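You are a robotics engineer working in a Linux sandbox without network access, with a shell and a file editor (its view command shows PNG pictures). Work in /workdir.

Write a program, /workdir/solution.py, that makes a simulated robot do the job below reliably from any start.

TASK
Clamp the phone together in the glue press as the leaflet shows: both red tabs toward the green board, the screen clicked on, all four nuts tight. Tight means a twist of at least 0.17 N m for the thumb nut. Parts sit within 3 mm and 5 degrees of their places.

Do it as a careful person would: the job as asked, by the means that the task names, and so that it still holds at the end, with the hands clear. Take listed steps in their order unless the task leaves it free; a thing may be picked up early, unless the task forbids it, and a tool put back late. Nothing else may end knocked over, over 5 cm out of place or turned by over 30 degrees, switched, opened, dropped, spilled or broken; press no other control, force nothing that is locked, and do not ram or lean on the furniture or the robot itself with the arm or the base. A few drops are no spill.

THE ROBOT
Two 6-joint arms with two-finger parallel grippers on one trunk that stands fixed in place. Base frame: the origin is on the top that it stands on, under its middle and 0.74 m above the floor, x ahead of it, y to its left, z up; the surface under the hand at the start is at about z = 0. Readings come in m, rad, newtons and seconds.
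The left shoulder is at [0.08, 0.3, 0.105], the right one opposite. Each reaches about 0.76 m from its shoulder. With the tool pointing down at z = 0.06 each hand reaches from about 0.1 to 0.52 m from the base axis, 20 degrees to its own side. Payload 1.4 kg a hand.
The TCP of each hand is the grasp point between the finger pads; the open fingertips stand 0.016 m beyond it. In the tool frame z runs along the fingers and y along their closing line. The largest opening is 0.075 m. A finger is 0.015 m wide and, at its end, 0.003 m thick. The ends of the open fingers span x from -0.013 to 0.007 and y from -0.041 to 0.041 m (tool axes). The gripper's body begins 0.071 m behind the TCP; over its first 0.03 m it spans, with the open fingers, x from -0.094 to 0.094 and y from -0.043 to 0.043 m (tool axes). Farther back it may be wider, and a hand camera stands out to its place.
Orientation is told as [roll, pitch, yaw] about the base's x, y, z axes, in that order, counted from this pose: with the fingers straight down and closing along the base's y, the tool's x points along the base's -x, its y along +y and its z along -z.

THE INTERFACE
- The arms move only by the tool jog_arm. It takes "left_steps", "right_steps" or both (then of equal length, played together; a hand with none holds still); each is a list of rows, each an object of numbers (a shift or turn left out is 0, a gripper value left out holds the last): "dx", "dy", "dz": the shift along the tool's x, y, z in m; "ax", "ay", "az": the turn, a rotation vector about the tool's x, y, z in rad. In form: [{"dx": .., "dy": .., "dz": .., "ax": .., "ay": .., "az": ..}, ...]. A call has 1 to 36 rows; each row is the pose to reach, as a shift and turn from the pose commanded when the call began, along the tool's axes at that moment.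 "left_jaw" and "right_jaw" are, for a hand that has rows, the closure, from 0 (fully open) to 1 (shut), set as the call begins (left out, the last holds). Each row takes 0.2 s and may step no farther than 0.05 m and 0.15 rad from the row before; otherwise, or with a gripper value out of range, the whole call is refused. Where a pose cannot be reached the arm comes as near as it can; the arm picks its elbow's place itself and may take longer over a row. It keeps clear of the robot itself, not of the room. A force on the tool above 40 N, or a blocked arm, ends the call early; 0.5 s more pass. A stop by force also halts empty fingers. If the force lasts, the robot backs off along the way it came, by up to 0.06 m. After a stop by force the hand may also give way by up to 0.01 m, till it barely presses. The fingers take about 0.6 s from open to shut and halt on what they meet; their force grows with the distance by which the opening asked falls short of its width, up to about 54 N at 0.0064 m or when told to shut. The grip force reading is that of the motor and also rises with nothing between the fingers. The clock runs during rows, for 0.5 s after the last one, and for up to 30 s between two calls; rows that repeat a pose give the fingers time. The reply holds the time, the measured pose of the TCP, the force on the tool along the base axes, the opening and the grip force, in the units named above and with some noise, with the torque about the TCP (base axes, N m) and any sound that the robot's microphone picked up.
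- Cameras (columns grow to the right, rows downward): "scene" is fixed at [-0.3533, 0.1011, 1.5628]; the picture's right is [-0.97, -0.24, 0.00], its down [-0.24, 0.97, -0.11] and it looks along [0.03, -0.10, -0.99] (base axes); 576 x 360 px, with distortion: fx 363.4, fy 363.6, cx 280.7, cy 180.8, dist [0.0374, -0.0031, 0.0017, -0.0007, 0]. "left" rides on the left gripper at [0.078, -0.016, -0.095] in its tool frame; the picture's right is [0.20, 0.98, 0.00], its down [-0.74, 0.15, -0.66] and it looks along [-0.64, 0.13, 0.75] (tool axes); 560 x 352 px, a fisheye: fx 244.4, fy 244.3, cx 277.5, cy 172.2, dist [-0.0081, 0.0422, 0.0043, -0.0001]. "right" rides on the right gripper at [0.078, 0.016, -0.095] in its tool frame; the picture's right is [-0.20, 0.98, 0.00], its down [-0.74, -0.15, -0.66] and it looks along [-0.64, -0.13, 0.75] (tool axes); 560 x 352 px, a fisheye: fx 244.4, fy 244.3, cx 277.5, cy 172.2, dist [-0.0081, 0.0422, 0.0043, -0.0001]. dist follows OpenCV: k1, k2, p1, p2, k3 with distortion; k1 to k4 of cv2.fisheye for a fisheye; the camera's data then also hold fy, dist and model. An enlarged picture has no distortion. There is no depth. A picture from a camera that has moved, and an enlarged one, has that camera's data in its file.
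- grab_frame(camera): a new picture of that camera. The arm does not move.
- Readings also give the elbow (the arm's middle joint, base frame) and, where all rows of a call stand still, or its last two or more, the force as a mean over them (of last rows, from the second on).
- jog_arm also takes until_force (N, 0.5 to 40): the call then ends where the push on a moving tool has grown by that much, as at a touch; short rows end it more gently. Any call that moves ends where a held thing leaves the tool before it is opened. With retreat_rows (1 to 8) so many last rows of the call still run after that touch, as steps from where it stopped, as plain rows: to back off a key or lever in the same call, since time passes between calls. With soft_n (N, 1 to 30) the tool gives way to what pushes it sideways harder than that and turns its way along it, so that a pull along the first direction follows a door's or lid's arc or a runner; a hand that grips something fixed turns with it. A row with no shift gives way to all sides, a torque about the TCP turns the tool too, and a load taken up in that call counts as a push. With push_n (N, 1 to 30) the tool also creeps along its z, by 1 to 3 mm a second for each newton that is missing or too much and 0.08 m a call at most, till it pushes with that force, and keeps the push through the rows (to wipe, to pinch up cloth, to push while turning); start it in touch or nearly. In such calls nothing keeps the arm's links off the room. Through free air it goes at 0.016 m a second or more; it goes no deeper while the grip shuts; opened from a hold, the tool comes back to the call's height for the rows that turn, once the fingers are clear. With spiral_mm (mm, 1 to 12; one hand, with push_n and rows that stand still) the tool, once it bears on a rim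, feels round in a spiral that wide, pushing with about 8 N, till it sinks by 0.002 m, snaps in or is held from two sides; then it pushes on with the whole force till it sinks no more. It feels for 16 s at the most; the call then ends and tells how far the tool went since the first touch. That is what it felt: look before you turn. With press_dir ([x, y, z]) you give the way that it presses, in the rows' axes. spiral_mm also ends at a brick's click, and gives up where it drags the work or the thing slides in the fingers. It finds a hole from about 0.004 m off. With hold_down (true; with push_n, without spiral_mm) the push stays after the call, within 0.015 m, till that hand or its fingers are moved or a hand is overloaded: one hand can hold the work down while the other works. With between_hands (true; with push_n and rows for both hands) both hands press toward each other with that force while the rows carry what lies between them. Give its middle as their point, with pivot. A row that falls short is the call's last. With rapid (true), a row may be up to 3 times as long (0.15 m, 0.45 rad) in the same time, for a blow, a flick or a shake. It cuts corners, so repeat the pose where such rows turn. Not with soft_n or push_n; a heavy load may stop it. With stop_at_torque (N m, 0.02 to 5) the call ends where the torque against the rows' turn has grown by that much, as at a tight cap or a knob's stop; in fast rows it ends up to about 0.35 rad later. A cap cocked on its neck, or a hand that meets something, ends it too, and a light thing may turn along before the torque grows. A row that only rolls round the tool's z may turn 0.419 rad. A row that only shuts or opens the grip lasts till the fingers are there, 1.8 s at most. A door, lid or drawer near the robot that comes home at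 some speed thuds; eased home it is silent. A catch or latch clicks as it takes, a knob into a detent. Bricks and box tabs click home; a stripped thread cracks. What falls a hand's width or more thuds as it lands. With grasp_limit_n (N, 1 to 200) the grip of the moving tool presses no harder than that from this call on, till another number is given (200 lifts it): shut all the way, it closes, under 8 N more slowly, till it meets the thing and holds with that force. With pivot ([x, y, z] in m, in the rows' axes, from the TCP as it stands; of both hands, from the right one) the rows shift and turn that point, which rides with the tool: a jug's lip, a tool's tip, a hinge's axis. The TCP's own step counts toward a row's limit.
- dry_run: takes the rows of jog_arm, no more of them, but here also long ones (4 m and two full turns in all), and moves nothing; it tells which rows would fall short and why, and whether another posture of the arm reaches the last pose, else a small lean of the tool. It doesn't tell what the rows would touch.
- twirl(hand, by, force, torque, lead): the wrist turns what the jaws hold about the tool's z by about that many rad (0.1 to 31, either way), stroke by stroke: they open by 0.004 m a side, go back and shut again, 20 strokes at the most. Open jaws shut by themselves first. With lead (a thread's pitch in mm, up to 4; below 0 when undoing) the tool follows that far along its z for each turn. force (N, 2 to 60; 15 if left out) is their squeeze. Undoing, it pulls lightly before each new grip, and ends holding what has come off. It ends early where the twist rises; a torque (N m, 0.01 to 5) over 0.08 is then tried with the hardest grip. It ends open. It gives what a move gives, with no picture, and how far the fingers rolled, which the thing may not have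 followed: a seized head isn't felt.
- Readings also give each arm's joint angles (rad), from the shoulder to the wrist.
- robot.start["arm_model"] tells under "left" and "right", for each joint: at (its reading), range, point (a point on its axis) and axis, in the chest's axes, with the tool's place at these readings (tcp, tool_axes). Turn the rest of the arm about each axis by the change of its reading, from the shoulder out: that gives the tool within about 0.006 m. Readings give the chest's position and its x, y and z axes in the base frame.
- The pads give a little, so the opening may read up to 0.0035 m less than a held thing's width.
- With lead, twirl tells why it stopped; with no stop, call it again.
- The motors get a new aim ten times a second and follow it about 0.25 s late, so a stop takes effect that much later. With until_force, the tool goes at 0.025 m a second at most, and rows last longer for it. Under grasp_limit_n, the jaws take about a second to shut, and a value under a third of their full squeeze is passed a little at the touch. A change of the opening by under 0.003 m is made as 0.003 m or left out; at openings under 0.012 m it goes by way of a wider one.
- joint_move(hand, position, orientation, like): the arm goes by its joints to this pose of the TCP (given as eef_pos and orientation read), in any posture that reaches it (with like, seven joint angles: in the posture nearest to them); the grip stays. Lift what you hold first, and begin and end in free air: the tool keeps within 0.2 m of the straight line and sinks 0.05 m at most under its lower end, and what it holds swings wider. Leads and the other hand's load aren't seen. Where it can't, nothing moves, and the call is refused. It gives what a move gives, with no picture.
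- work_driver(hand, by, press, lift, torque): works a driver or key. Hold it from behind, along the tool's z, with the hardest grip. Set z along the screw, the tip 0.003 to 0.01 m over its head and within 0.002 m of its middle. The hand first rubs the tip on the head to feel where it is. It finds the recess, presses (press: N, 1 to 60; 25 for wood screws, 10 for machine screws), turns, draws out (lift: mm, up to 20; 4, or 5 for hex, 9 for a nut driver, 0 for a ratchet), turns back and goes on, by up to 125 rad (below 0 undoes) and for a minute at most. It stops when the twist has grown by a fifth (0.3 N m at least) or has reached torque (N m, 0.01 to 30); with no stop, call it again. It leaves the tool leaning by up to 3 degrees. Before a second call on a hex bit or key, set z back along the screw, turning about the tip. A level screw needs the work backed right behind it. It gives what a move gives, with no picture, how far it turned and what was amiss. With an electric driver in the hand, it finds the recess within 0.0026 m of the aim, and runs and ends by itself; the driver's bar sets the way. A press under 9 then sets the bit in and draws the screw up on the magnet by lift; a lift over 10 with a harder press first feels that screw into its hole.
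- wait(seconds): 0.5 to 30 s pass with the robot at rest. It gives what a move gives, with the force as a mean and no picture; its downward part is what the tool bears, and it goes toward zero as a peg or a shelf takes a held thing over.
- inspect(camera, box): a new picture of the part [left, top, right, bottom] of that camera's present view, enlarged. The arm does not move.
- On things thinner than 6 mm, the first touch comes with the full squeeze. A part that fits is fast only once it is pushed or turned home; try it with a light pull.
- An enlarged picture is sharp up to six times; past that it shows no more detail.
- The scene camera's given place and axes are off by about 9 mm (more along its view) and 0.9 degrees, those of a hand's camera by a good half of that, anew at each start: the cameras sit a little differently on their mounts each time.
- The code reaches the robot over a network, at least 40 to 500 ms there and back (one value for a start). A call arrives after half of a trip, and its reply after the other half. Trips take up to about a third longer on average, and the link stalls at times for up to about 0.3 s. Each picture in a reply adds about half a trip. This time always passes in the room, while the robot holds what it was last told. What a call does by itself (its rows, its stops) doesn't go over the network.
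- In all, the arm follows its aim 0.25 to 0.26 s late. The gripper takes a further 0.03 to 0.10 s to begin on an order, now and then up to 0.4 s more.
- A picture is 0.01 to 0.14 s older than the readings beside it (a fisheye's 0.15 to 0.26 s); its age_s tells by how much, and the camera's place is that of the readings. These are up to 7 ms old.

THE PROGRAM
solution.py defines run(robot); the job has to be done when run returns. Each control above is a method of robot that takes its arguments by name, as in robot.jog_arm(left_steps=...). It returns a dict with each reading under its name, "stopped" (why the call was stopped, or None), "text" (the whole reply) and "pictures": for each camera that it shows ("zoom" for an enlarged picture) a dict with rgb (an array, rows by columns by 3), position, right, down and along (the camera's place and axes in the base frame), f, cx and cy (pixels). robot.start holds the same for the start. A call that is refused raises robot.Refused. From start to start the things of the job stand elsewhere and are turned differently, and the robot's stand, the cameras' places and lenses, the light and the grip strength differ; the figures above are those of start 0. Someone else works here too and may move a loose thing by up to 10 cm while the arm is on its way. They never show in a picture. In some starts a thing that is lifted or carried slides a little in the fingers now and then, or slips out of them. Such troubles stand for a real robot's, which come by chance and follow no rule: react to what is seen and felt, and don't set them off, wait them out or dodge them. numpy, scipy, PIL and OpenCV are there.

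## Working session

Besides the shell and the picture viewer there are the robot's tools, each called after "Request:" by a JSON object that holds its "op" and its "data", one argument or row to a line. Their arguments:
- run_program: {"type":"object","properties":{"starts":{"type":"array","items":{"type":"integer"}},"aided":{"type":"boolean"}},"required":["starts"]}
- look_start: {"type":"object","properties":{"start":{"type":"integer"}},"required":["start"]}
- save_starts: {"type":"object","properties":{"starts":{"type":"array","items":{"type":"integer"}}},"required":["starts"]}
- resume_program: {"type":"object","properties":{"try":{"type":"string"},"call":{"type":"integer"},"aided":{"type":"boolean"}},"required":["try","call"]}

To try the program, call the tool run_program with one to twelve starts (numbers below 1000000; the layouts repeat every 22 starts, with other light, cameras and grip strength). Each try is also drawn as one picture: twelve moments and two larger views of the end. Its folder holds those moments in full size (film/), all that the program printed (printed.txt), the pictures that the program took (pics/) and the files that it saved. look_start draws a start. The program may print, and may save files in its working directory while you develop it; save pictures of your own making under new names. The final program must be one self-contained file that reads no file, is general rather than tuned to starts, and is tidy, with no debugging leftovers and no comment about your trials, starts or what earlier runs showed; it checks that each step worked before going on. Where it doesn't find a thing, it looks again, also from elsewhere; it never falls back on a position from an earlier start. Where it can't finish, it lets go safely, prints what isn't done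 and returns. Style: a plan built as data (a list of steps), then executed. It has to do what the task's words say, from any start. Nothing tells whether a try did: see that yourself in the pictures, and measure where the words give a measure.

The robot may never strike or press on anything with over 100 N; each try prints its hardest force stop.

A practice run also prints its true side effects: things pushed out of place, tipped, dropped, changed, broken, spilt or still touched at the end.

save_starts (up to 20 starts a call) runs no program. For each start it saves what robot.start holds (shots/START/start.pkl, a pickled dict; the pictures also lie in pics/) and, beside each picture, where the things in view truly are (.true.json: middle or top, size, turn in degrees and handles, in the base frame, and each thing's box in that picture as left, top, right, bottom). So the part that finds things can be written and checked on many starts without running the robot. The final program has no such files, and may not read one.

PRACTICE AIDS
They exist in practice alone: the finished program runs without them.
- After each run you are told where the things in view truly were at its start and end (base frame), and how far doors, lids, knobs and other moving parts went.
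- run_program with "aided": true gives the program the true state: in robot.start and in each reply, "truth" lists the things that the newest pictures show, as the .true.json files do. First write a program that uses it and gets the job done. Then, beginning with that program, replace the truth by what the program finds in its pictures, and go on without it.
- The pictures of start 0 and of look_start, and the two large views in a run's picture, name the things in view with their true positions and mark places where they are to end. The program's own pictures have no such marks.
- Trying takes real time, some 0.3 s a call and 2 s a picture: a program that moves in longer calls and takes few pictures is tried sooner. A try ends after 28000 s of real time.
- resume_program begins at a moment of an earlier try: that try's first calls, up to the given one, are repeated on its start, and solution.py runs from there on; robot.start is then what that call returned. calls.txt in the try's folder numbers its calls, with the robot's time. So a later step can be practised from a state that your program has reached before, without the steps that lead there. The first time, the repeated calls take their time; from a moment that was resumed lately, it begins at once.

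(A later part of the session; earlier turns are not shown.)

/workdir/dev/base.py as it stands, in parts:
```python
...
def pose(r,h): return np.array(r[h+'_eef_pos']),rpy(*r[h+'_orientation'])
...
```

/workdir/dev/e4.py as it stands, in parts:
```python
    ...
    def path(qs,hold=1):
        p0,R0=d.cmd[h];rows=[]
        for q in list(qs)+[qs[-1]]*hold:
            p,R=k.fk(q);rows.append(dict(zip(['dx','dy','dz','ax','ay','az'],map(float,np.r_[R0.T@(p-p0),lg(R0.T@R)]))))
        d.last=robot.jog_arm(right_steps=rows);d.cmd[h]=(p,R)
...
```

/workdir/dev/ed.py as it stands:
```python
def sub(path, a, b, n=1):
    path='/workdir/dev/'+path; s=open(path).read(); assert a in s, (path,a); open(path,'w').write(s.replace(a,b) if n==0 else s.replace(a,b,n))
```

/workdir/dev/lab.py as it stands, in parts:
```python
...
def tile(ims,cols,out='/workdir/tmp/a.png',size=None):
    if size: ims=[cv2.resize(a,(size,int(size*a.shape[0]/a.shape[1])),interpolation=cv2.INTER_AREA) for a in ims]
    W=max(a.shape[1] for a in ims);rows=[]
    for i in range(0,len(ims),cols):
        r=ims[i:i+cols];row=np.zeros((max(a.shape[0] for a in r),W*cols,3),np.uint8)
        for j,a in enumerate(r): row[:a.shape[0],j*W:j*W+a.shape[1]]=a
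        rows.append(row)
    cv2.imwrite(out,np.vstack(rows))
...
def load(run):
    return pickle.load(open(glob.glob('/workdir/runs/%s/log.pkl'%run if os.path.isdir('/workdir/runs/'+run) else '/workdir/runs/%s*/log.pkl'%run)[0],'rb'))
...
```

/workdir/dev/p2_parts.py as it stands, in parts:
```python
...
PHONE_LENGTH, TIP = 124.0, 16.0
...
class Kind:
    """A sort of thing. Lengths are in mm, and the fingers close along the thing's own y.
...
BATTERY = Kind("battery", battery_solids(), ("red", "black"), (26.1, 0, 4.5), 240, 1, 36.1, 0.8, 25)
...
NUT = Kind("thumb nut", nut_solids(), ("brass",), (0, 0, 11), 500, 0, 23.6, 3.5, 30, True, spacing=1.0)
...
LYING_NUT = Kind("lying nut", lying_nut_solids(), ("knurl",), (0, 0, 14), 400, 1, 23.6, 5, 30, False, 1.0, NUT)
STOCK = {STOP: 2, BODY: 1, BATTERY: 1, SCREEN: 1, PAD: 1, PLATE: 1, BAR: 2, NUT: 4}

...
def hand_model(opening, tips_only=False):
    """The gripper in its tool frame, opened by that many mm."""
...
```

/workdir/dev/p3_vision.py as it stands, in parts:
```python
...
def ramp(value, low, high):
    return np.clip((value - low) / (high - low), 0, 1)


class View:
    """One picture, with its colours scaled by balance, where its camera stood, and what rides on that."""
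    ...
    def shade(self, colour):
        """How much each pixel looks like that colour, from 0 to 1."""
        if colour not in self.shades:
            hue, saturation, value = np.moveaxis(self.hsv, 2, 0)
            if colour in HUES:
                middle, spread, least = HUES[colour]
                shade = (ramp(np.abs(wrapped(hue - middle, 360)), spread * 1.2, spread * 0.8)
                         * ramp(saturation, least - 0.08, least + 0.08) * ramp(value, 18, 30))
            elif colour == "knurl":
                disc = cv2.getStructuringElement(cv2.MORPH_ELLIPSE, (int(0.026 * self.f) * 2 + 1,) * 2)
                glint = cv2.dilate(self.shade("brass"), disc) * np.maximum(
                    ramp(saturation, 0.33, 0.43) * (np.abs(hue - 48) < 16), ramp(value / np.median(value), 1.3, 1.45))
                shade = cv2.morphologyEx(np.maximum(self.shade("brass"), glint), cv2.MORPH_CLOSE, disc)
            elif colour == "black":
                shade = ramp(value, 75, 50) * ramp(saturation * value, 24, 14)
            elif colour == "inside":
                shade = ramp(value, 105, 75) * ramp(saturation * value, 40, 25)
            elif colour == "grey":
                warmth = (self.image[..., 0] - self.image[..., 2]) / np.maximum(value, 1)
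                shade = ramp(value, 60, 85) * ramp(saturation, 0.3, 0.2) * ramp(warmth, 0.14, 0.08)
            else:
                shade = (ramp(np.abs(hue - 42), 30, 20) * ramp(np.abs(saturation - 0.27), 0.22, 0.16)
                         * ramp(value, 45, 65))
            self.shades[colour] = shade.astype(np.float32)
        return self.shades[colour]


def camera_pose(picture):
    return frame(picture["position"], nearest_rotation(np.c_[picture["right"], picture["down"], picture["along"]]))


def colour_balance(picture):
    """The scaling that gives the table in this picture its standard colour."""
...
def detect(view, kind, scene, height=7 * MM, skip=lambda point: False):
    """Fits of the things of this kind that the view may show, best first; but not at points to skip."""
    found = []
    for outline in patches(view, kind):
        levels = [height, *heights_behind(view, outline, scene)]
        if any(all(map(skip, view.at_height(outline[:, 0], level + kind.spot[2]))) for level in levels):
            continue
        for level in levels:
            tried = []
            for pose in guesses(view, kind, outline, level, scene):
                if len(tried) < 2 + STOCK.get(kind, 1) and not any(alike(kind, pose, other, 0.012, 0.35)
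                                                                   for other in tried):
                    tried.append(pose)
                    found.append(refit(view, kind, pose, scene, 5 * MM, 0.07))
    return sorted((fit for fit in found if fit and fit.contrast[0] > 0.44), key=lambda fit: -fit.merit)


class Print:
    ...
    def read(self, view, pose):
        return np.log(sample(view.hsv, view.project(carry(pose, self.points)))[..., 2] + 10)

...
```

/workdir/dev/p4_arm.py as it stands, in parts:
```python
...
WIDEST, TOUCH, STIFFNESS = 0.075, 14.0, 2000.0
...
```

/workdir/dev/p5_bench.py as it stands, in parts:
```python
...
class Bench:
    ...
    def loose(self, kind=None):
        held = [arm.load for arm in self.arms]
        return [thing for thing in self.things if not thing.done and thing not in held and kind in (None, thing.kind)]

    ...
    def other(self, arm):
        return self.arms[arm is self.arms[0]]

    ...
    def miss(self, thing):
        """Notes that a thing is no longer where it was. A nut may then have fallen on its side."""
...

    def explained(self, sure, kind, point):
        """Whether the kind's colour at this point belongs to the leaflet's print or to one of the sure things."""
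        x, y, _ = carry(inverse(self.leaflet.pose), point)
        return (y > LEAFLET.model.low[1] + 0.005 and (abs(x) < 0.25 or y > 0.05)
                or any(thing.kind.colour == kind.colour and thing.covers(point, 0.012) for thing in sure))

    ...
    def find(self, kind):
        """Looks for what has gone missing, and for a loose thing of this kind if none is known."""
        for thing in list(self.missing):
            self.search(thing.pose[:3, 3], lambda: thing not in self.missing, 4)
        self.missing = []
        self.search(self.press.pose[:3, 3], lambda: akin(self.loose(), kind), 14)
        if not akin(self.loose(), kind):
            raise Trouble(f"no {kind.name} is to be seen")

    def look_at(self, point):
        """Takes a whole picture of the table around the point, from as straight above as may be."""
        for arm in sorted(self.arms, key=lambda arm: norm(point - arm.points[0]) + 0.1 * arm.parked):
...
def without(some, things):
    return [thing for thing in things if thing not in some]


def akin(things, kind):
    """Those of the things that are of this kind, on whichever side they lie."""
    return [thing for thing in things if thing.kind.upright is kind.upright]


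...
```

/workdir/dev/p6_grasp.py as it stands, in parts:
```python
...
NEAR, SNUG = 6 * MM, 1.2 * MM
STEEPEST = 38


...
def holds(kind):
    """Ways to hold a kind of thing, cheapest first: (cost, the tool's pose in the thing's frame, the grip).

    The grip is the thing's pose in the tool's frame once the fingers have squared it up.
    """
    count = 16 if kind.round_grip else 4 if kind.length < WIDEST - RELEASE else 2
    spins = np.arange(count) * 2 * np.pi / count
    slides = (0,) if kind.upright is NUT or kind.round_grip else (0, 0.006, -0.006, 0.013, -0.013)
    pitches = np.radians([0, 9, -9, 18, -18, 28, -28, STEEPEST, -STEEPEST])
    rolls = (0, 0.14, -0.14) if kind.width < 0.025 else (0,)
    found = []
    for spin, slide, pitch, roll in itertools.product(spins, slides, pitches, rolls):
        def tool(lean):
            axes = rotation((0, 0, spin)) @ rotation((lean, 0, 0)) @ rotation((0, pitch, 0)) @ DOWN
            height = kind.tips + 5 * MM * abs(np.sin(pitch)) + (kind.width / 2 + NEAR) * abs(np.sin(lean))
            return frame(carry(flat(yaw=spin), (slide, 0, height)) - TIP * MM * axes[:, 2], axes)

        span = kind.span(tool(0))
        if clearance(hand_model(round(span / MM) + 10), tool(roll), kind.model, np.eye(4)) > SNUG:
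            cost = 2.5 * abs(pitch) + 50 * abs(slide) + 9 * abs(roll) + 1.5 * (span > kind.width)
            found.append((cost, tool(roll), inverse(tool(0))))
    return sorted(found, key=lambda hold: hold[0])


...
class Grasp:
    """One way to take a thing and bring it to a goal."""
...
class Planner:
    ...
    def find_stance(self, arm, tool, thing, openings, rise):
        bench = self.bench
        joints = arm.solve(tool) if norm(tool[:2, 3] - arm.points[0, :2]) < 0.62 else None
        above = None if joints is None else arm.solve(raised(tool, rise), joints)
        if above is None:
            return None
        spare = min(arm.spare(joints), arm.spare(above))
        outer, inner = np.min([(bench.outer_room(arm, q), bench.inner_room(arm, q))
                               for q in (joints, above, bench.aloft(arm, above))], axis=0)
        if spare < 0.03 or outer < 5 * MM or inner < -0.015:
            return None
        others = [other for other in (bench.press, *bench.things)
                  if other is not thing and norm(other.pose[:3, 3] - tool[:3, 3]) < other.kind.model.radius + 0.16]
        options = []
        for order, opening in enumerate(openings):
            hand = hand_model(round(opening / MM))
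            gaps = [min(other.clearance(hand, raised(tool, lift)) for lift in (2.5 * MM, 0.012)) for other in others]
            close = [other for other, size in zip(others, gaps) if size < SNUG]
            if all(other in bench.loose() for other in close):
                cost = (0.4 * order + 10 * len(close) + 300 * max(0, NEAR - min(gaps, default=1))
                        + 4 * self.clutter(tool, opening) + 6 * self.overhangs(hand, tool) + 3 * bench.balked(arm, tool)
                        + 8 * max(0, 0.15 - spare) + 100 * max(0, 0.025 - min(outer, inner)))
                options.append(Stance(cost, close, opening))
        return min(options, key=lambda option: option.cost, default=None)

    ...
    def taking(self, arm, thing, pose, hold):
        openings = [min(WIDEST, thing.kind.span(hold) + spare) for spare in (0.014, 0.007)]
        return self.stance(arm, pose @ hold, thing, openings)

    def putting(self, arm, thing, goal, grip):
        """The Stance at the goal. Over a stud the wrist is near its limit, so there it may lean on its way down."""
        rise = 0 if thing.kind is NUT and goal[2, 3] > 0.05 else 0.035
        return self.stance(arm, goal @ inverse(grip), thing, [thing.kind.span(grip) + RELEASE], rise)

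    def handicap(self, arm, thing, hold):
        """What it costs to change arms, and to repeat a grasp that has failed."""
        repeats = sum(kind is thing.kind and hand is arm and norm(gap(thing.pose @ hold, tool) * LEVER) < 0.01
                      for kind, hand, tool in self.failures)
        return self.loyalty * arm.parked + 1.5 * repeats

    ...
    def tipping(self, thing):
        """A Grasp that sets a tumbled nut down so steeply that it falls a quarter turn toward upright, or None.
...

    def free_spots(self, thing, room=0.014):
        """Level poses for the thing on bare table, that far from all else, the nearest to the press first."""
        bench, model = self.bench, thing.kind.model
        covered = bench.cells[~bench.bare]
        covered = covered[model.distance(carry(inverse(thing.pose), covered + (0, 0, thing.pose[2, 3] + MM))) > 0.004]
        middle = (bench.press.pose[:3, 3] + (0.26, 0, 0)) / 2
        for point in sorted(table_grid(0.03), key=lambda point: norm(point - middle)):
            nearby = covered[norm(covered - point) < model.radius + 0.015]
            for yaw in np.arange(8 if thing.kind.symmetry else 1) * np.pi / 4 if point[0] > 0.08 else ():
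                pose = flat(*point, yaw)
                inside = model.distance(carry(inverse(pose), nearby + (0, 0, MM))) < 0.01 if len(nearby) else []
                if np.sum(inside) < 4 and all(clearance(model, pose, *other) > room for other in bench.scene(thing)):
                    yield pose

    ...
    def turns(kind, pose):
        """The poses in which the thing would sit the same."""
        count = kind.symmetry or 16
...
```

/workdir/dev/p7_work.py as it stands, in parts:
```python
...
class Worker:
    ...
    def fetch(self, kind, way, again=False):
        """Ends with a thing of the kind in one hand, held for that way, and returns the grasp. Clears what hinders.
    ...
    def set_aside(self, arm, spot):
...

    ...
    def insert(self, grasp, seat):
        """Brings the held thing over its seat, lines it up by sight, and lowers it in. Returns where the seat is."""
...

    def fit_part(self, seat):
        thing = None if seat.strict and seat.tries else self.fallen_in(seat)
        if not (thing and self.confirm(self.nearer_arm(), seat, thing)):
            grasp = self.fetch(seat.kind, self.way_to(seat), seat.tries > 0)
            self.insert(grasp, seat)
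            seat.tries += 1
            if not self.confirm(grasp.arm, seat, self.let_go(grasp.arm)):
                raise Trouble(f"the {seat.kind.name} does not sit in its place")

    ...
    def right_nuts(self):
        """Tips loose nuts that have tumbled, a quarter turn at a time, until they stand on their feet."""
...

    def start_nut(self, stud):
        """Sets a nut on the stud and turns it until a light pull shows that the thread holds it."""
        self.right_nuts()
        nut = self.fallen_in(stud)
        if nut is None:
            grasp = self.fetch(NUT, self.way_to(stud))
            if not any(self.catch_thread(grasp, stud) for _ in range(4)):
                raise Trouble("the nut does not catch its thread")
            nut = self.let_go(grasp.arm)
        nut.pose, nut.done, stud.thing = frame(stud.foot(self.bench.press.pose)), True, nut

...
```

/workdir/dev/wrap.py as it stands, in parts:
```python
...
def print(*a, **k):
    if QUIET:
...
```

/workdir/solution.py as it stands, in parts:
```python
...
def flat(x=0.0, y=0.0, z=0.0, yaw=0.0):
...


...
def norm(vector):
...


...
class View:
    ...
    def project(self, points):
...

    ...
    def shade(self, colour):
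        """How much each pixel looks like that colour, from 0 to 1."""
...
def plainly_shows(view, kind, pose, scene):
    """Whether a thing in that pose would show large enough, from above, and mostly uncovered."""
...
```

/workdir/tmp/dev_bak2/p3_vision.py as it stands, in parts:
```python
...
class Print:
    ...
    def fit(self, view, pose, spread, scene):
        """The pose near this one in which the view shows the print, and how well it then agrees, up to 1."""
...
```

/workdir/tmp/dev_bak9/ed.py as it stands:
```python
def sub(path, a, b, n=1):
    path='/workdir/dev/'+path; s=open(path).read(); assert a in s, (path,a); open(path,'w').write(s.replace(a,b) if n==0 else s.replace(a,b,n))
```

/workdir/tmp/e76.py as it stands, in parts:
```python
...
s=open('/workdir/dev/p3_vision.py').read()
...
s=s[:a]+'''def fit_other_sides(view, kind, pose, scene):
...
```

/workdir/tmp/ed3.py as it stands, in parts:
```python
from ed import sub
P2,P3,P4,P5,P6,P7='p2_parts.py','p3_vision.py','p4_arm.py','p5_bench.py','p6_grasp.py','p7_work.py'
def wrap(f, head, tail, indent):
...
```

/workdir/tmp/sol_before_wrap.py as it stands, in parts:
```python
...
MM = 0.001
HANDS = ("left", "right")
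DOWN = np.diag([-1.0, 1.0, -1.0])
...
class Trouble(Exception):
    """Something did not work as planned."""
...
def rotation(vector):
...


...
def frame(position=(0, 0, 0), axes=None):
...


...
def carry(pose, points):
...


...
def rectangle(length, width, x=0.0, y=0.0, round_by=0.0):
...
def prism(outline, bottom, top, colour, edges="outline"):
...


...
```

```bash
cd /workdir && sed -n '/^def patches/,/^def refit/p' solution.py; sed -n 1024,1031p solution.py; grep -n "def tipping" -B1 -A3 dev/p6_grasp.py; cat dev/wrap.py | head -70; ls tmp | grep -i -E "drop|test" ; python - <<'E'
import cv2,numpy as np
for n,b in (('085_left',(250,170,350,230)),('093_left',(140,50,240,130))):
    im=cv2.imread('/workdir/runs/032_start59/pics/%s.png'%n); c=im[b[1]:b[3],b[0]:b[2]]
    v=c.max(2); print(n,np.percentile(v,[5,10,15,50,90]), c[v<np.percentile(v,12)].mean(0))
E
```

```text
def patches(view, kind):
    """The outlines of patches that have the kind's first colour and about its size."""
    mask = (view.shade(kind.colours[0]) > 0.5).astype(np.uint8)
    count, labels, stats, centres = cv2.connectedComponentsWithStats(mask)
    for label in 1 + np.flatnonzero(stats[1:, cv2.CC_STAT_AREA] > 15):
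        point = view.at_height(centres[label], kind.spot[2])
        area = stats[label, cv2.CC_STAT_AREA] / view.scale(point) ** 2
        steep = unit(view.pose[:3, 3] - point)[2] > 0.45
        if steep and -0.09 < point[0] < 0.64 and abs(point[1]) < 0.6 and 0.25 < area / kind.area < 5:
            yield cv2.convexHull(np.argwhere(labels == label)[:, ::-1].astype(np.int32))


def guesses(view, kind, outline, height, scene):
    """Level poses at that height for a thing whose spot lies within the outline, best first."""
    step = max(2 * MM, kind.model.radius / 22)
    middle = view.at_height(outline[:, 0].mean(0), height + kind.spot[2])
    stride = max(1, int(step * view.scale(middle)))
    mask = cv2.fillConvexPoly(np.zeros(view.size[::-1], np.uint8), outline, 1)
    places = np.vstack([np.argwhere(mask[::stride, ::stride])[:, ::-1] * stride, outline[:1, 0]]).astype(float)
    turns = np.arange(0, 2 * np.pi / kind.symmetry, 2 * step / kind.model.radius) if kind.symmetry else [0.0]
    found = []
    for yaw in turns:
        scores = likeness(view, kind, flat(*middle, yaw) @ frame(-kind.spot), scene, 1.3 * step,
                          places - view.project(middle)).mean(0)
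        for _ in range(STOCK.get(kind, 1)):
            best = scores.argmax()
            point = view.at_height(places[best], height + kind.spot[2])
            found.append((scores[best], flat(*point, yaw) @ frame(-kind.spot)))
            scores = np.where(norm(places - places[best]) < 8 * stride, -1, scores)
    return [pose for score, pose in sorted(found, key=lambda pair: -pair[0]) if score > 0.25]


def refit(view, kind, pose, scene, shift, turn, tilt=None):
    def body(self, joints=None):
        """The hand and what it holds, as (model, pose) pairs."""
        tool = self.tool(joints)
        held = [(self.load.kind.model, tool @ self.grip)] if self.load else []
        return [(hand_model(round(self.opening / MM)), tool)] + held

    # Moves

143-
144:    def tipping(self, thing):
145-        """A Grasp that sets a tumbled nut down so steeply that it falls a quarter turn toward upright, or None.
146-
147-        The hand leans one way to take it, and as far the other way to let it go.

# ================= development wrapper (not part of the solution)
import pickle as _pk, time as _tm, os as _os, zlib as _zl, traceback as _tb
np.set_printoptions(precision=4, suppress=True, linewidth=170)
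def _pack(r):
    r = dict(r)
    if r.get('pictures'):
        r['pictures'] = {k: {**p, 'rgb': cv2.imencode('.png', p['rgb'])[1]} for k, p in r['pictures'].items()}
    return r
def _unpack(r):
    r = dict(r)
    if r.get('pictures'):
        r['pictures'] = {k: {**p, 'rgb': cv2.imdecode(p['rgb'], 1)} for k, p in r['pictures'].items()}
    return r
class EndOfLog(BaseException): pass
import builtins as _bi
QUIET = False
def print(*a, **k):
    if QUIET:
        with open('say.txt', 'a') as f: _bi.print(*a, file=f)
    text = ' '.join(map(str, a))
    if not QUIET or text.startswith(('Trouble', 'Traceback')) or 'DONE' in text or 'Not done' in text: _bi.print(text[:1500] if QUIET else text)
class Logged:
    def __init__(s, robot, old=None, upto=None):
        s.real, s.old, s.upto, s.log, s.t0 = robot, old, upto, [], _tm.time()
        s.start = _unpack(old[0][2]) if old else robot.start
        s.Refused = getattr(robot, 'Refused', ValueError)
        s.log.append(('start', {}, _pack(s.start), 0)); s.t = 0; s.last = s.start
    def __getattr__(s, name):
        def call(**kw):
            n = len(s.log)
            if s.old and n < len(s.old) and (s.upto is None or n <= s.upto):
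                if s.old[n][0] != name: print('REPLAY DIVERGES at', n, name, s.old[n][0]); raise EndOfLog()
                s.log.append(s.old[n]); r = s.old[n][2]
                if isinstance(r, str): raise s.Refused(r)
                r = _unpack(r)
            elif s.real is None: raise EndOfLog()
            else:
                try: r = getattr(s.real, name)(**kw)
                except s.Refused as e:
                    s.log.append((name, kw, str(e), _tm.time() - s.t0)); print('#%d REFUSED' % n, e); raise
                s.log.append((name, kw, _pack(r), _tm.time() - s.t0))
            s.t = r.get('t', s.t)
            if 't' in r: s.last = r
            odd = [l for l in r.get('text', '').split('\n') if l and not l.startswith(('t:', 'left_', 'right_', 'chest', 'left joints', 'right joints', 'every row')) and 'stops so far' not in l]
            if (odd or r.get('stopped')) and name not in ('inspect', 'grab_frame', 'dry_run'): print('#%d' % n, name, ' | '.join(odd)[:260].replace('; the commanded pose', '\t').split('\t')[0], r.get('heard') or '')
            return r
        return call
    def save(s): _pk.dump(s.log, open('log.pkl', 'wb'))
def say(*a):
    print('[#%d t=%.0f r=%.0f]' % (len(ROBOT.log) - 1, ROBOT.t, _tm.time() - ROBOT.t0), *a)
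def mm(step): return (np.asarray(step) * [1e3, 1e3, 1e3, 57.3, 57.3, 57.3]).round(2)
def logged_run(robot, job, old=None, upto=None):
    global ROBOT, QUIET
    ROBOT = Logged(robot, old, upto); QUIET = robot is not None and not old
    try: job(ROBOT)
    except EndOfLog: print('end of log')
    except Exception: print(_tb.format_exc())
    finally:
        say('end')
        if robot is not None: ROBOT.save()
import io as _io
def _names(): return {id(v): k for k, v in globals().items() if isinstance(v, (Kind, Model, Logged)) or isinstance(v, type) and v.__module__ == Kind.__module__ and k == v.__name__ and k[0] != '_' and not hasattr(__import__('builtins'), k)}
def dump_state(state, path):
    names = _names()
    class P(_pk.Pickler):
        def persistent_id(s, o): return 'Worker.' + o.__name__ if type(o).__name__ == 'function' else names.get(id(o))
    with open(path, 'wb') as f: P(f).dump(state)
def load_state(path):
    class U(_pk.Unpickler):
085_left [ 28.  29.  30.  83. 131.] [22.12006319 25.51658768 26.54976303]
093_left [ 40.  42.  43. 134. 154.] [37.18378378 39.01621622 38.54324324]
```

```bash
cd /workdir && cat > tmp/e_flip.py <<'E'
from ed import sub
sub('p2_parts.py', '''STOCK = {''', '''UPTURNED_BATTERY = Kind("upturned battery", [prism(rectangle(65, 36), 0, 4.5, "black")], ("black",), (0, 0, 4.5), 2340,
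                        2, 36.1, 0.8, 25, upright=BATTERY)
STOCK = {''')
E
PYTHONPATH=dev python tmp/e_flip.py && grep -n "UPTURNED_BATTERY" dev/*.py | head; cat dev/lab.py | head -40; cat > tmp/t97.py <<'E'
import sys,glob,json,cv2,numpy as np,time
sys.path.insert(0,'dev')
src=''.join(open(f).read() for f in sorted(glob.glob('dev/p[0-9]*.py')))
G={'say':lambda *a:None,'mm':lambda s:s}; exec(src,G); globals().update(G)
K=UPTURNED_BATTERY
for slide in (0.024,0.026):
  for spin in (0,np.pi):
    pitch=np.radians(38)*(1 if spin==0 else -1)
    for pitch in (pitch,-pitch):
        axes=rotation((0,0,spin))@rotation((0,pitch,0))@DOWN
        if axes[0,2]>0: continue
        hold=frame(np.array([slide,0,K.tips+5*MM*abs(np.sin(pitch))])-TIP*MM*axes[:,2],axes)
        hand=hand_model(42)
        print('slide',slide,'spin',round(spin,1),'tool x',axes[:,0].round(2),'lowest body at take',(carry(hold,hand.corners[hand.corners[:,2]<-0.03])[:,2].min()/MM).round(1),hold[:3,3].round(4))
        for ang in (102,106,110):
            t=frame(axes=rotation((0,-np.radians(ang),0))); c=carry(t,K.model.corners); t[2,3]=-c[:,2].min()
            print('    ',ang,'lowest at put',(carry(t@hold,hand.corners)[:,2].min()/MM).round(1),'foot x',(c[c[:,2].argmin(),0]/MM).round(1))
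def pic(f):
    d=json.load(open(f[:-4]+'.json')); d['rgb']=cv2.imread(f)[...,::-1].copy(); return d
bal={h:colour_balance(pic('runs/032_start59/pics/000_%s.png'%h)) for h in HANDS}
t0=time.time()
for f in sorted(glob.glob('runs/032_start59/pics/*.png')):
    n,h=f.split('/')[-1][:-4].split('_')
    if h not in HANDS or not (190<=int(n)<=300 or int(n)<45): continue
    p=pic(f); v=View(p,camera_pose(p),bal[h])
    fits=detect(v,K,[])
    print(n,h,[((x.pose[:3,3]/MM).round().astype(int).tolist(),round(x.support,2),x.count,round(x.contrast[0],2),round(x.merit)) for x in fits[:3]])
print(time.time()-t0)
E
python tmp/t97.py
```

```text
dev/p2_parts.py:120:UPTURNED_BATTERY = Kind("upturned battery", [prism(rectangle(65, 36), 0, 4.5, "black")], ("black",), (0, 0, 4.5), 2340,
"""development helpers (not part of the solution)"""
import os,pickle,sys,time,glob,json
_D=os.path.dirname(os.path.abspath(__file__))
for _f in sorted(glob.glob(_D+'/p[0-9]*.py')): exec(compile(open(_f).read(),_f,'exec'))
np.set_printoptions(precision=4,suppress=True,linewidth=170)
def overlay(view,items,scene=(),k=1,reach=3,gain=1.3):
    im=np.clip(view.image[:,:,::-1]*gain,0,255).astype(np.uint8);im=cv2.resize(im,None,fx=k,fy=k,interpolation=cv2.INTER_CUBIC)
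    for m,T in items:
        idx,n,off,cl=match_edges(view,m,T,[s for s in scene if s[1] is not T],reach)
        for p,o,c in zip(view.project(carry(T,m.points[idx])),off,cl):
            col=(0,255,0) if abs(o)<1.3 and c>.25 else (255,0,255)
            cv2.circle(im,tuple(((p+.5)*k*16-8).astype(int).tolist()),14,col,-1,cv2.LINE_AA,4)
    return im
def tile(ims,cols,out='/workdir/tmp/a.png',size=None):
    if size: ims=[cv2.resize(a,(size,int(size*a.shape[0]/a.shape[1])),interpolation=cv2.INTER_AREA) for a in ims]
    W=max(a.shape[1] for a in ims);rows=[]
    for i in range(0,len(ims),cols):
        r=ims[i:i+cols];row=np.zeros((max(a.shape[0] for a in r),W*cols,3),np.uint8)
        for j,a in enumerate(r): row[:a.shape[0],j*W:j*W+a.shape[1]]=a
        rows.append(row)
    cv2.imwrite(out,np.vstack(rows))
def fit_params(build,par,free,obs,iters=4,verbose=True):
    """obs: list of [views,pose,spread,scene,expected(,variant)]; refines free entries of dict par"""
    from scipy.spatial import cKDTree
    for it in range(iters):
        cache={}
        def get(var):
            if var not in cache:
                m=build(par,*var);D=[];key=lambda a:np.c_[a.points,a.normals[0]*1e-3+a.normals[1]*1e-3,a.owner]
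                for k in free:
                    q=dict(par);q[k]+=.01;m2=build(q,*var)
                    d,j=cKDTree(key(m2)).query(key(m));dd=(m2.points[j]-m.points)/.01
                    dd-=m.tangents*np.sum(dd*m.tangents,1)[:,None];dd[norm(dd)>3e-3]=0;D.append(dd)
                cache[var]=m,np.array(D)
            return cache[var]
        H=np.eye(len(free))*1.;g=np.zeros(len(free));R=[]
        for o in obs:
            views,T,sp,scene,ex=o[:5];m,D=get(tuple(o[5:]));f=fit_pose(views,m,T,sp,scene,(6,4,3,2),ex);o[1]=T=f.pose
            A=[];b=[];w=[]
            for v in views:
slide 0.024 spin 0 tool x [-0.79  0.    0.62] lowest body at take 4.7 [0.0339 0.     0.0165]
     102 lowest at put 14.7 foot x 2.4
     106 lowest at put 4.3 foot x 4.6
     110 lowest at put -6.2 foot x 6.9
slide 0.024 spin 3.1 tool x [ 0.79 -0.   -0.62] lowest body at take 27.7 [ 0.0339 -0.      0.0165]
     102 lowest at put 2.4 foot x 2.4
     106 lowest at put -6.1 foot x 4.6
     110 lowest at put -14.5 foot x 6.9
slide 0.026 spin 0 tool x [-0.79  0.    0.62] lowest body at take 4.7 [0.0359 0.     0.0165]
     102 lowest at put 16.6 foot x 2.4
     106 lowest at put 6.2 foot x 4.6
     110 lowest at put -4.3 foot x 6.9
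slide 0.026 spin 3.1 tool x [ 0.79 -0.   -0.62] lowest body at take 27.7 [ 0.0359 -0.      0.0165]
     102 lowest at put 4.4 foot x 2.4
     106 lowest at put -4.1 foot x 4.6
     110 lowest at put -12.6 foot x 6.9
000 left [([299, 385, 8], np.float64(0.74), 59, np.float64(0.61), 11), ([291, 404, 9], np.float64(0.74), 57, np.float64(0.63), 10)]
000 right []
004 right []
006 right [([278, 268, 4], np.float64(0.87), 122, np.float64(0.67), 13), ([277, 269, 3], np.float64(0.8), 112, np.float64(0.56), 8), ([261, 130, 8], np.float64(0.53), 74, np.float64(0.46), 2)]
009 right [([259, 111, 11], np.float64(0.57), 80, np.float64(0.52), 6), ([260, 151, 7], np.float64(0.55), 77, np.float64(0.48), 4)]
011 right [([281, 235, 13], np.float64(0.89), 124, np.float64(0.46), 14), ([268, 118, 8], np.float64(0.61), 86, np.float64(0.52), 5)]
014 right [([266, 121, 8], np.float64(0.6), 84, np.float64(0.45), 5)]
016 right [([271, 221, 25], np.float64(0.97), 136, np.float64(0.63), 41)]
019 right [([274, 248, 3], np.float64(0.69), 96, np.float64(0.52), 6), ([261, 122, 7], np.float64(0.6), 84, np.float64(0.48), 5)]
026 left [([239, 132, 39], np.float64(0.83), 116, np.float64(0.72), 31), ([212, 405, 7], np.float64(0.82), 80, np.float64(0.62), 15), ([194, 395, 7], np.float64(0.72), 55, np.float64(0.63), 9)]
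028 left [([277, 123, 10], np.float64(0.81), 114, np.float64(0.63), 16), ([278, 139, 10], np.float64(0.81), 113, np.float64(0.65), 15)]
031 left [([260, 111, 23], np.float64(0.82), 115, np.float64(0.77), 25), ([263, 141, 23], np.float64(0.79), 110, np.float64(0.77), 21), ([294, 236, 2], np.float64(0.94), 131, np.float64(0.58), 19)]
034 left [([291, 224, 20], np.float64(0.94), 91, np.float64(0.68), 27), ([273, 145, 10], np.float64(0.55), 77, np.float64(0.51), 4), ([272, 113, 8], np.float64(0.54), 75, np.float64(0.48), 3)]
036 left [([279, 222, 12], np.float64(0.88), 85, np.float64(0.58), 20), ([268, 143, 9], np.float64(0.52), 73, np.float64(0.5), 3)]
039 left []
041 left [([280, 223, 12], np.float64(0.9), 95, np.float64(0.79), 34), ([270, 218, 8], np.float64(0.6), 72, np.float64(0.51), 6), ([267, 120, 10], np.float64(0.52), 73, np.float64(0.47), 3)]
190 right []
194 left [([255, 282, 9], np.float64(0.59), 83, np.float64(0.5), 5), ([28, 284, 7], np.float64(0.77), 43, np.float64(0.61), 4), ([13, 299, 7], np.float64(0.63), 41, np.float64(0.69), 2)]
196 left [([272, 294, -3], np.float64(0.61), 85, np.float64(0.46), 6)]
199 right []
202 left [([262, 166, -9], np.float64(0.71), 100, np.float64(0.63), 15)]
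206 right []
208 right [([285, 206, 1], np.float64(0.67), 94, np.float64(0.63), 8)]
210 right [([3, 16, 6], np.float64(0.53), 33, np.float64(0.48), 2)]
215 left []
218 right []
221 left [([261, 167, -10], np.float64(0.74), 103, np.float64(0.6), 15), ([269, 143, 17], np.float64(0.54), 75, np.float64(0.45), 4)]
225 right []
229 right [([391, 126, 7], np.float64(0.9), 126, np.float64(0.46), 11)]
232 left [([315, 348, 7], np.float64(0.65), 79, np.float64(0.51), 8)]
235 right []
239 left [([262, 166, -10], np.float64(0.68), 95, np.float64(0.62), 12), ([271, 145, 9], np.float64(0.52), 73, np.float64(0.49), 4)]
243 right []
245 right [([386, 112, 6], np.float64(0.96), 135, np.float64(0.64), 21)]
249 left [([34, 311, 7], np.float64(0.6), 65, np.float64(0.44), 2)]
252 right [([106, -296, 9], np.float64(0.82), 37, np.float64(0.51), 4)]
254 right [([284, 206, 2], np.float64(0.64), 89, np.float64(0.65), 7), ([292, 187, 7], np.float64(0.56), 78, np.float64(0.45), 3)]
256 right []
261 left []
263 left [([305, 385, -5], np.float64(0.62), 87, np.float64(0.65), 8)]
266 right []
270 right []
272 right []
276 left []
278 left [([228, 162, 8], np.float64(0.66), 93, np.float64(0.49), 8), ([39, 345, 10], np.float64(0.79), 60, np.float64(0.47), 4)]
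281 right []
283 right []
286 left [([262, 167, -10], np.float64(0.71), 99, np.float64(0.65), 14)]
290 right [([391, 126, 8], np.float64(0.89), 124, np.float64(0.52), 12)]
293 left [([315, 347, 3], np.float64(0.65), 76, np.float64(0.51), 8)]
296 right []
298 right []
300 right []
13.51551103591919
```

```bash
cd /workdir && cat > tmp/t98.py <<'E'
import sys,glob,json,cv2,numpy as np,time
exec(open('dev/lab.py').read().replace('__file__','"/workdir/dev/lab.py"'))
K=UPTURNED_BATTERY
def pic(f):
    d=json.load(open(f[:-4]+'.json')); d['rgb']=cv2.imread(f)[...,::-1].copy(); return d
bal={h:colour_balance(pic('runs/032_start59/pics/000_%s.png'%h)) for h in HANDS}
L=[]
for f in sorted(glob.glob('runs/032_start59/pics/*.png')):
    n,h=f.split('/')[-1][:-4].split('_')
    if h not in HANDS or int(n)<85: continue
    p=pic(f); v=View(p,camera_pose(p),bal[h]); T=flat(0.385,0.101,0,np.pi/2)
    if not plainly_shows(v,K,T,[]): continue
    fits=[x for x in detect(v,K,[]) if norm(x.pose[:2,3]-T[:2,3])<0.05]
    c=v.project(T[:3,3]).astype(int); x0,y0=np.clip(c-80,0,[400,192])
    im=np.clip(v.image[y0:y0+160,x0:x0+160,::-1]*1.2,0,255).astype(np.uint8).copy()
    m=np.dstack([v.shade('black'),v.shade('inside'),v.shade('black')])[y0:y0+160,x0:x0+160]*255
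    cv2.putText(im,n+h[0]+(' %.2f %d'%(fits[0].support,fits[0].merit) if fits else ' -'),(2,12),0,.45,(0,255,255),1)
    L.append(np.hstack([im,m.astype(np.uint8)]))
tile(L[:20],5)
print(len(L))
E
python tmp/t98.py; sed -n '/^def likeness/,/^def patches/p' solution.py
```

```text
28
def likeness(view, kind, pose, scene, probe=1.5 * MM, shifts=np.zeros((1, 2))):
    """How well each of the kind's colours ends at its edges, from -1 to 1, for each shift in the picture."""
    index, plane, normal = visible_edges(view, kind.model, pose, scene)
    across = normal * max(2.6 / view.f, probe / norm(pose[:3, 3] - view.pose[:3, 3]))
    contrast = np.zeros((len(kind.colours), len(shifts)))
    for k, colour in enumerate(kind.colours):
        rows = np.flatnonzero(kind.model.colours[index] == colour)
        rows = rows[::len(rows) // 50 + 1]
        if len(rows) > 5:
            inner, outer = (sample(view.shade(colour), view.pixels(plane[rows] + side * across[rows]) + shifts[:, None])
                            for side in (-1, 1))
            contrast[k] = (inner - outer).mean(1)
    return contrast


def patches(view, kind):
```

View /workdir/tmp/a.png

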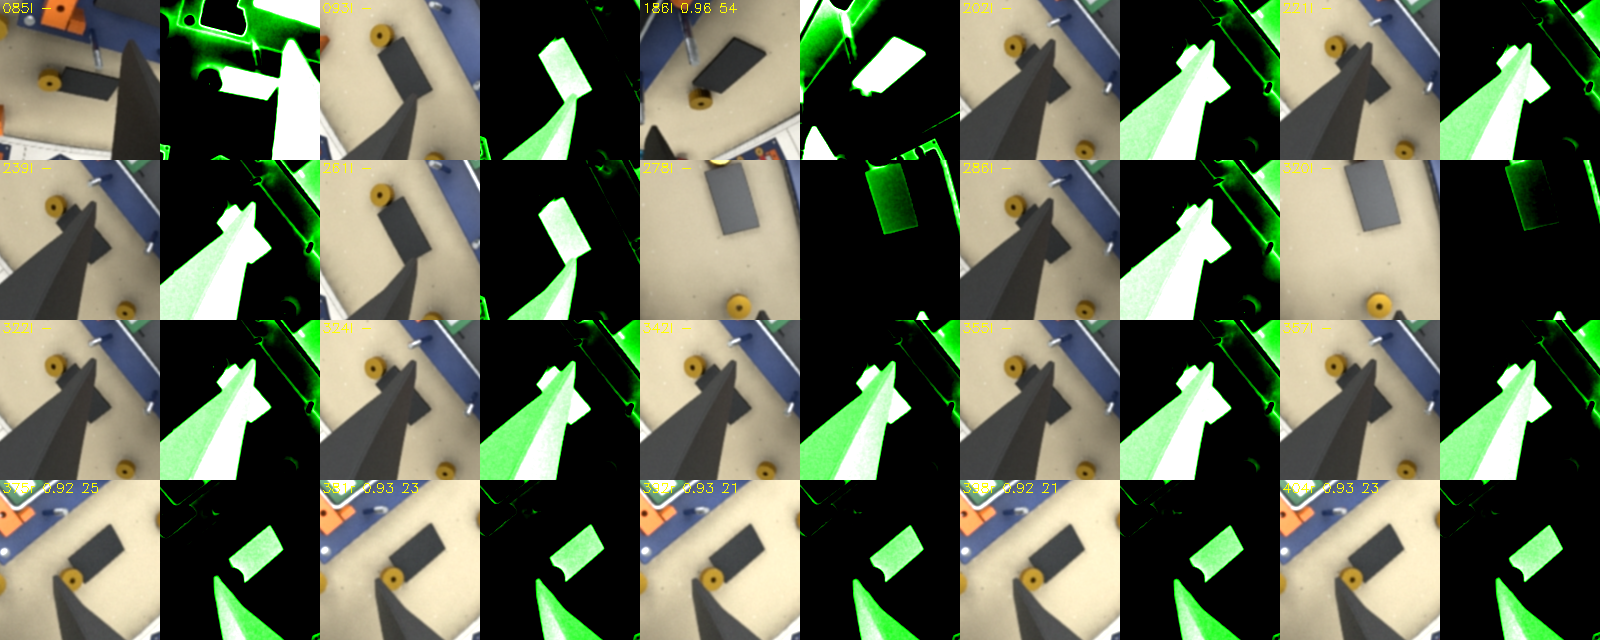

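```bash
cd /workdir && sed -n '/^def match_edges/,/^class Fit/p' solution.py; grep -n "sought\|right_nuts\|SHADES" dev/p*.py
```

```text
def match_edges(view, model, pose, scene, reach):
    """Looks up to reach pixels across each visible edge point for that edge in the picture.

    Gives the points' indices, their normals, how far out the edge lies and how clear it is.
    """
    index, plane, normal = visible_edges(view, model, pose, scene)
    if not len(index):
        return index, normal, np.zeros(0), np.zeros(0)
    steps = np.arange(-reach - 4, reach + 5)
    pixels = view.pixels(plane[:, None] + normal[:, None] * steps[:, None] / view.f)
    profile = sample(view.image, pixels)
    change = np.zeros(profile.shape[:2])
    change[:, 1:-1] = norm(profile[:, 2:] - profile[:, :-2]) / 2
    score = change / (change + 0.08 * norm(profile) + 3)
    for colour in set(model.colours[index]) & SHADES:
        rows = model.colours[index] == colour
        shade = sample(view.shade(colour), pixels[rows])
        fall = np.zeros(shade.shape)
        fall[:, 4:-4] = (shade[:, :-8] + shade[:, 1:-7] + shade[:, 2:-6]
                         - shade[:, 8:] - shade[:, 7:-1] - shade[:, 6:-2]) / 3
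        score[rows] *= (0.12 if reach > 4 else 0.25 if colour in HUES else 0.5) + np.maximum(fall, 0)
    peak = (change >= np.roll(change, 1, 1)) & (change > np.roll(change, -1, 1)) & (change > 1.5)
    score *= peak * view.shows(pixels, 1) * (np.abs(steps) <= reach) * np.exp(-0.5 * (steps / reach) ** 2)
    rows, best = np.arange(len(index)), np.clip(score.argmax(1), 1, len(steps) - 2)
    before, at, after = (change[rows, best + k] for k in (-1, 0, 1))
    offset = steps[best] + np.clip(0.5 * (before - after) / np.minimum(before - 2 * at + after, -1e-6), -0.5, 0.5)
    return index, normal, offset, np.minimum(score[rows, best] / 0.25, 1)


class Fit:
dev/p3_vision.py:5:SHADES = {*HUES, "knurl", "black", "inside", "grey"}
dev/p3_vision.py:180:    for colour in set(model.colours[index]) & SHADES:
dev/p5_bench.py:49:        self.things, self.missing, self.prints, self.sought, self.balks = [], [], {}, list(STOCK), []
dev/p5_bench.py:317:            for kind in self.sought:
dev/p5_bench.py:369:                self.sought = [*STOCK, LYING_NUT]
dev/p7_work.py:415:    def right_nuts(self):
dev/p7_work.py:430:        self.right_nuts()
```

```bash
cd /workdir && cat > tmp/e_flip2.py <<'E'
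from ed import sub
sub('p2_parts.py', '''[prism(rectangle(65, 36), 0, 4.5, "black")], ("black",), (0, 0, 4.5), 2340,
''', '''[prism(rectangle(65, 36), 0, 4.5, "slate")], ("slate",), (0, 0, 4.5), 2340,
''')
sub('p3_vision.py', '''"black", "inside", "grey"}''', '''"black", "inside", "slate", "grey"}''')
sub('p3_vision.py', '''            elif colour == "grey":
''', '''            elif colour == "slate":
                shade = ramp(value, 150, 120) * ramp(saturation * value / np.maximum(value, 65), 0.2, 0.14)
            elif colour == "grey":
''')
sub('p3_vision.py', '''    return sorted((fit for fit in found if fit and fit.contrast[0] > 0.44), key=lambda fit: -fit.merit)
''', '''    least = 0.85 if kind is UPTURNED_BATTERY else 0.5
    return sorted((fit for fit in found if fit and fit.contrast[0] > 0.44 and fit.support > least),
                  key=lambda fit: -fit.merit)
''')
sub('p5_bench.py', '''                self.sought = [*STOCK, LYING_NUT]
''', '''                self.seek(LYING_NUT)
''')
sub('p5_bench.py', '''    def explained(self''', '''    def seek(self, kind):
        self.sought = [*without([kind], self.sought), kind]

    def explained(self''')
sub('p5_bench.py', '''        if not akin(self.loose(), kind):
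            raise Trouble(f"no {kind.name} is to be seen")
''', '''        if not akin(self.loose(), kind):
            if kind is BATTERY:
                self.seek(UPTURNED_BATTERY)
            raise Trouble(f"no {kind.name} is to be seen")
''')
sub('p5_bench.py', '''        """Looks for what has gone missing, and for a loose thing of this kind if none is known."""
''', '''        """Looks for what has gone missing, and for a loose thing of this kind if none is known.

        A battery that shows its tab nowhere may lie on its face, so from then on its back is sought too.
        """
''')
sub('p6_grasp.py', '''    pitches = np.radians(''', '''    slides += (END_HOLD, -END_HOLD) if kind is UPTURNED_BATTERY else ()
    pitches = np.radians(''')
sub('p6_grasp.py', '''STEEPEST = 38
''', '''# In degrees: how far the hand leans at most to take a thing, and how far a battery is turned so that it falls over.
STEEPEST, OVERTURN = 38, 104
END_HOLD = 26 * MM
''')
sub('p6_grasp.py', '''        others = [other for other in (bench.press, *bench.things)
                  if other is not thing and norm(other.pose[:3, 3] - tool[:3, 3]) < other.kind.model.radius + 0.16]
''', '''        reach = 0.16 if tool[2, 2] < -0.6 else 0.3
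        others = [other for other in (bench.press, *bench.things)
                  if other is not thing and norm(other.pose[:3, 3] - tool[:3, 3]) < other.kind.model.radius + reach]
''')
s=open('dev/p6_grasp.py').read()
a=s.index('    def tipping('); b=s.index('    def free_spots(')
s=s[:a]+'''    def tipping(self, thing):
        """A Grasp that sets a tumbled thing down so steeply that it falls onto another side, or None.

        The hand leans one way to take it, and the other way to let it go. A nut falls a quarter turn
        toward upright. The battery is held by one end, stood on the other, and falls right over.
        """
        takes, overturn = [], thing.kind is UPTURNED_BATTERY
        for (cost, hold, grip), arm in itertools.product(holds(thing.kind), self.bench.arms):
            lean = hold[:2, 2] / np.sin(np.radians(STEEPEST))
            if (abs(hold[2, 1]) < 0.01 and (-lean[0] if thing.kind.symmetry else norm(lean)) > 0.99
                    and (not overturn or hold[0, 3] > END_HOLD)):
                for twin in self.turns(thing.kind, np.eye(4)) if overturn else [np.eye(4)]:
                    take = self.taking(arm, thing, thing.pose, twin @ hold)
                    cost = self.handicap(arm, thing, twin @ hold) + 3 * (overturn and hold[2, 0] < 0)
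                    takes += [(cost, arm, twin @ hold, grip @ twin, take)] if take else []
        for cost, arm, hold, grip, take in sorted(takes, key=lambda option: option[0] + option[-1].cost)[:6]:
            facing = flat(yaw=-np.arctan2(-hold[1, 2], -hold[0, 2]))
            tipped = frame(axes=rotation((0, -np.radians(OVERTURN if overturn else 2 * STEEPEST), 0))) @ facing
            corners = carry(tipped, thing.kind.model.corners)
            tipped[:3, 3] = -np.r_[corners[:, :2].mean(0), corners[:, 2].min()]
            if overturn:
                lowest = carry(tipped @ hold, hand_model(round(WIDEST / MM)).corners)[:, 2].min()
                tipped = flat(0.024, 0, max(0, 0.016 - lowest)) @ tipped
            spots = (pose for spot in self.free_spots(thing, 0.025 if overturn else 0.04)
                     for pose in self.turns(thing.kind, spot))
            for spot in itertools.islice(spots, 800):
                put = self.putting(arm, thing, spot @ tipped, grip)
                if put and put.cost < 1.5:
                    return Grasp(arm, thing, hold, grip, spot @ tipped, take, put, cost)
        return None

'''+s[b:]
open('dev/p6_grasp.py','w').write(s)
s=open('dev/p7_work.py').read()
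a=s.index('    def right_nuts('); b=s.index('    def start_nut(')
print(s[a:b])
s=s[:a]+s[b:]
s=s.replace('self.right_nuts()','self.set_upright(NUT)')
s=s.replace('''    def fit_part(self, seat):
''','''    def set_upright(self, kind):
        """Tips the loose things of this kind that have tumbled, until they lie the right way up."""
        bench = self.bench
        for _ in range(5):
            bench.find(kind)
            tumbled = without(bench.loose(kind), akin(bench.loose(), kind))
            if not tumbled:
                return
            grasp = self.fetch(tumbled[0].kind, self.planner.tipping)
            self.set_aside(grasp.arm, grasp.goal)
            bench.miss(grasp.thing)
            bench.sought = without([UPTURNED_BATTERY], bench.sought)
        raise Trouble(f"the {kind.name} does not stay the right way up")

    def fit_part(self, seat):
        self.set_upright(seat.kind)
''')
open('dev/p7_work.py','w').write(s)
E
PYTHONPATH=dev python tmp/e_flip2.py; sed -i "s/v.shade('black'),v.shade('inside'),v.shade('black')/v.shade('slate'),v.shade('slate'),v.shade('slate')/" tmp/t98.py; python tmp/t98.py; python tmp/t97.py | sed -n '17,$p' | grep -v '\[\]' | sed 's/np.float64//g'; sed -n 40,80p dev/lab.py | grep -n "def " ; sed -n 70,100p dev/wrap.py
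```

```text
    def right_nuts(self):
        """Tips loose nuts that have tumbled, a quarter turn at a time, until they stand on their feet."""
        bench = self.bench
        for _ in range(5):
            bench.find(NUT)
            tumbled = bench.loose(LYING_NUT) + bench.loose(UPTURNED_NUT)
            if not tumbled:
                return
            grasp = self.fetch(tumbled[0].kind, self.planner.tipping)
            self.set_aside(grasp.arm, grasp.goal)
            bench.miss(grasp.thing)
        raise Trouble("a nut does not stay on its foot")


28
016 right [([271, 221, 25], (0.96), 135, (0.61), 39)]
019 right [([281, 250, 11], (0.89), 124, (0.59), 15)]
036 left [([281, 224, 24], (0.92), 85, (0.83), 33)]
041 left [([280, 223, 11], (0.9), 94, (0.83), 34)]
225 right [([393, 128, 7], (0.91), 127, (0.67), 17)]
229 right [([391, 126, 7], (0.9), 126, (0.67), 16)]
245 right [([386, 113, 5], (0.96), 135, (0.73), 24)]
278 left [([375, 99, 13], (0.99), 133, (0.98), 67)]
286 left [([331, -122, 9], (0.9), 56, (0.49), 8), ([319, -107, 7], (0.9), 56, (0.44), 8)]
290 right [([391, 126, 9], (0.89), 124, (0.67), 15)]
25.92527461051941
11:def ortho(view,T,z,xr,yr,k=8,gamma=.6,grid=10,plane='xy'):
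21:def load(run):
23:def truth(s):
31:def true_poses(tr):
38:def mkview(image,f,centre,fish,pose):
41:def replay(run,exp,upto=None):
    class U(_pk.Unpickler):
        def persistent_load(s, k): return eval(k)
    return U(open(path, 'rb')).load()
def checkpoint(state):
    dump_state(state, 'ck_%03d.pkl' % (len(ROBOT.log) - 1))
def resumed_run(robot, job, run, n):
    """job(robot, state) from the checkpoint after call n of an earlier try"""
    global ROBOT, QUIET
    import glob; QUIET = robot is not None
    d = glob.glob('/workdir/runs/%s*/' % run)[0]; old = _pk.load(open(d + 'log.pkl', 'rb'))
    ROBOT = Logged(robot, old, n if robot is not None else None); ROBOT.log = old[:n + 1]
    ROBOT.last = next(_unpack(e[2]) for e in ROBOT.log[::-1] if not isinstance(e[2], str) and 't' in e[2]); ROBOT.t = ROBOT.last['t']
    try: job(ROBOT, load_state(d + 'ck_%03d.pkl' % n))
    except EndOfLog: print('end of log')
    except Exception: print(_tb.format_exc())
    finally:
        say('end')
        if robot is not None: ROBOT.save()
```

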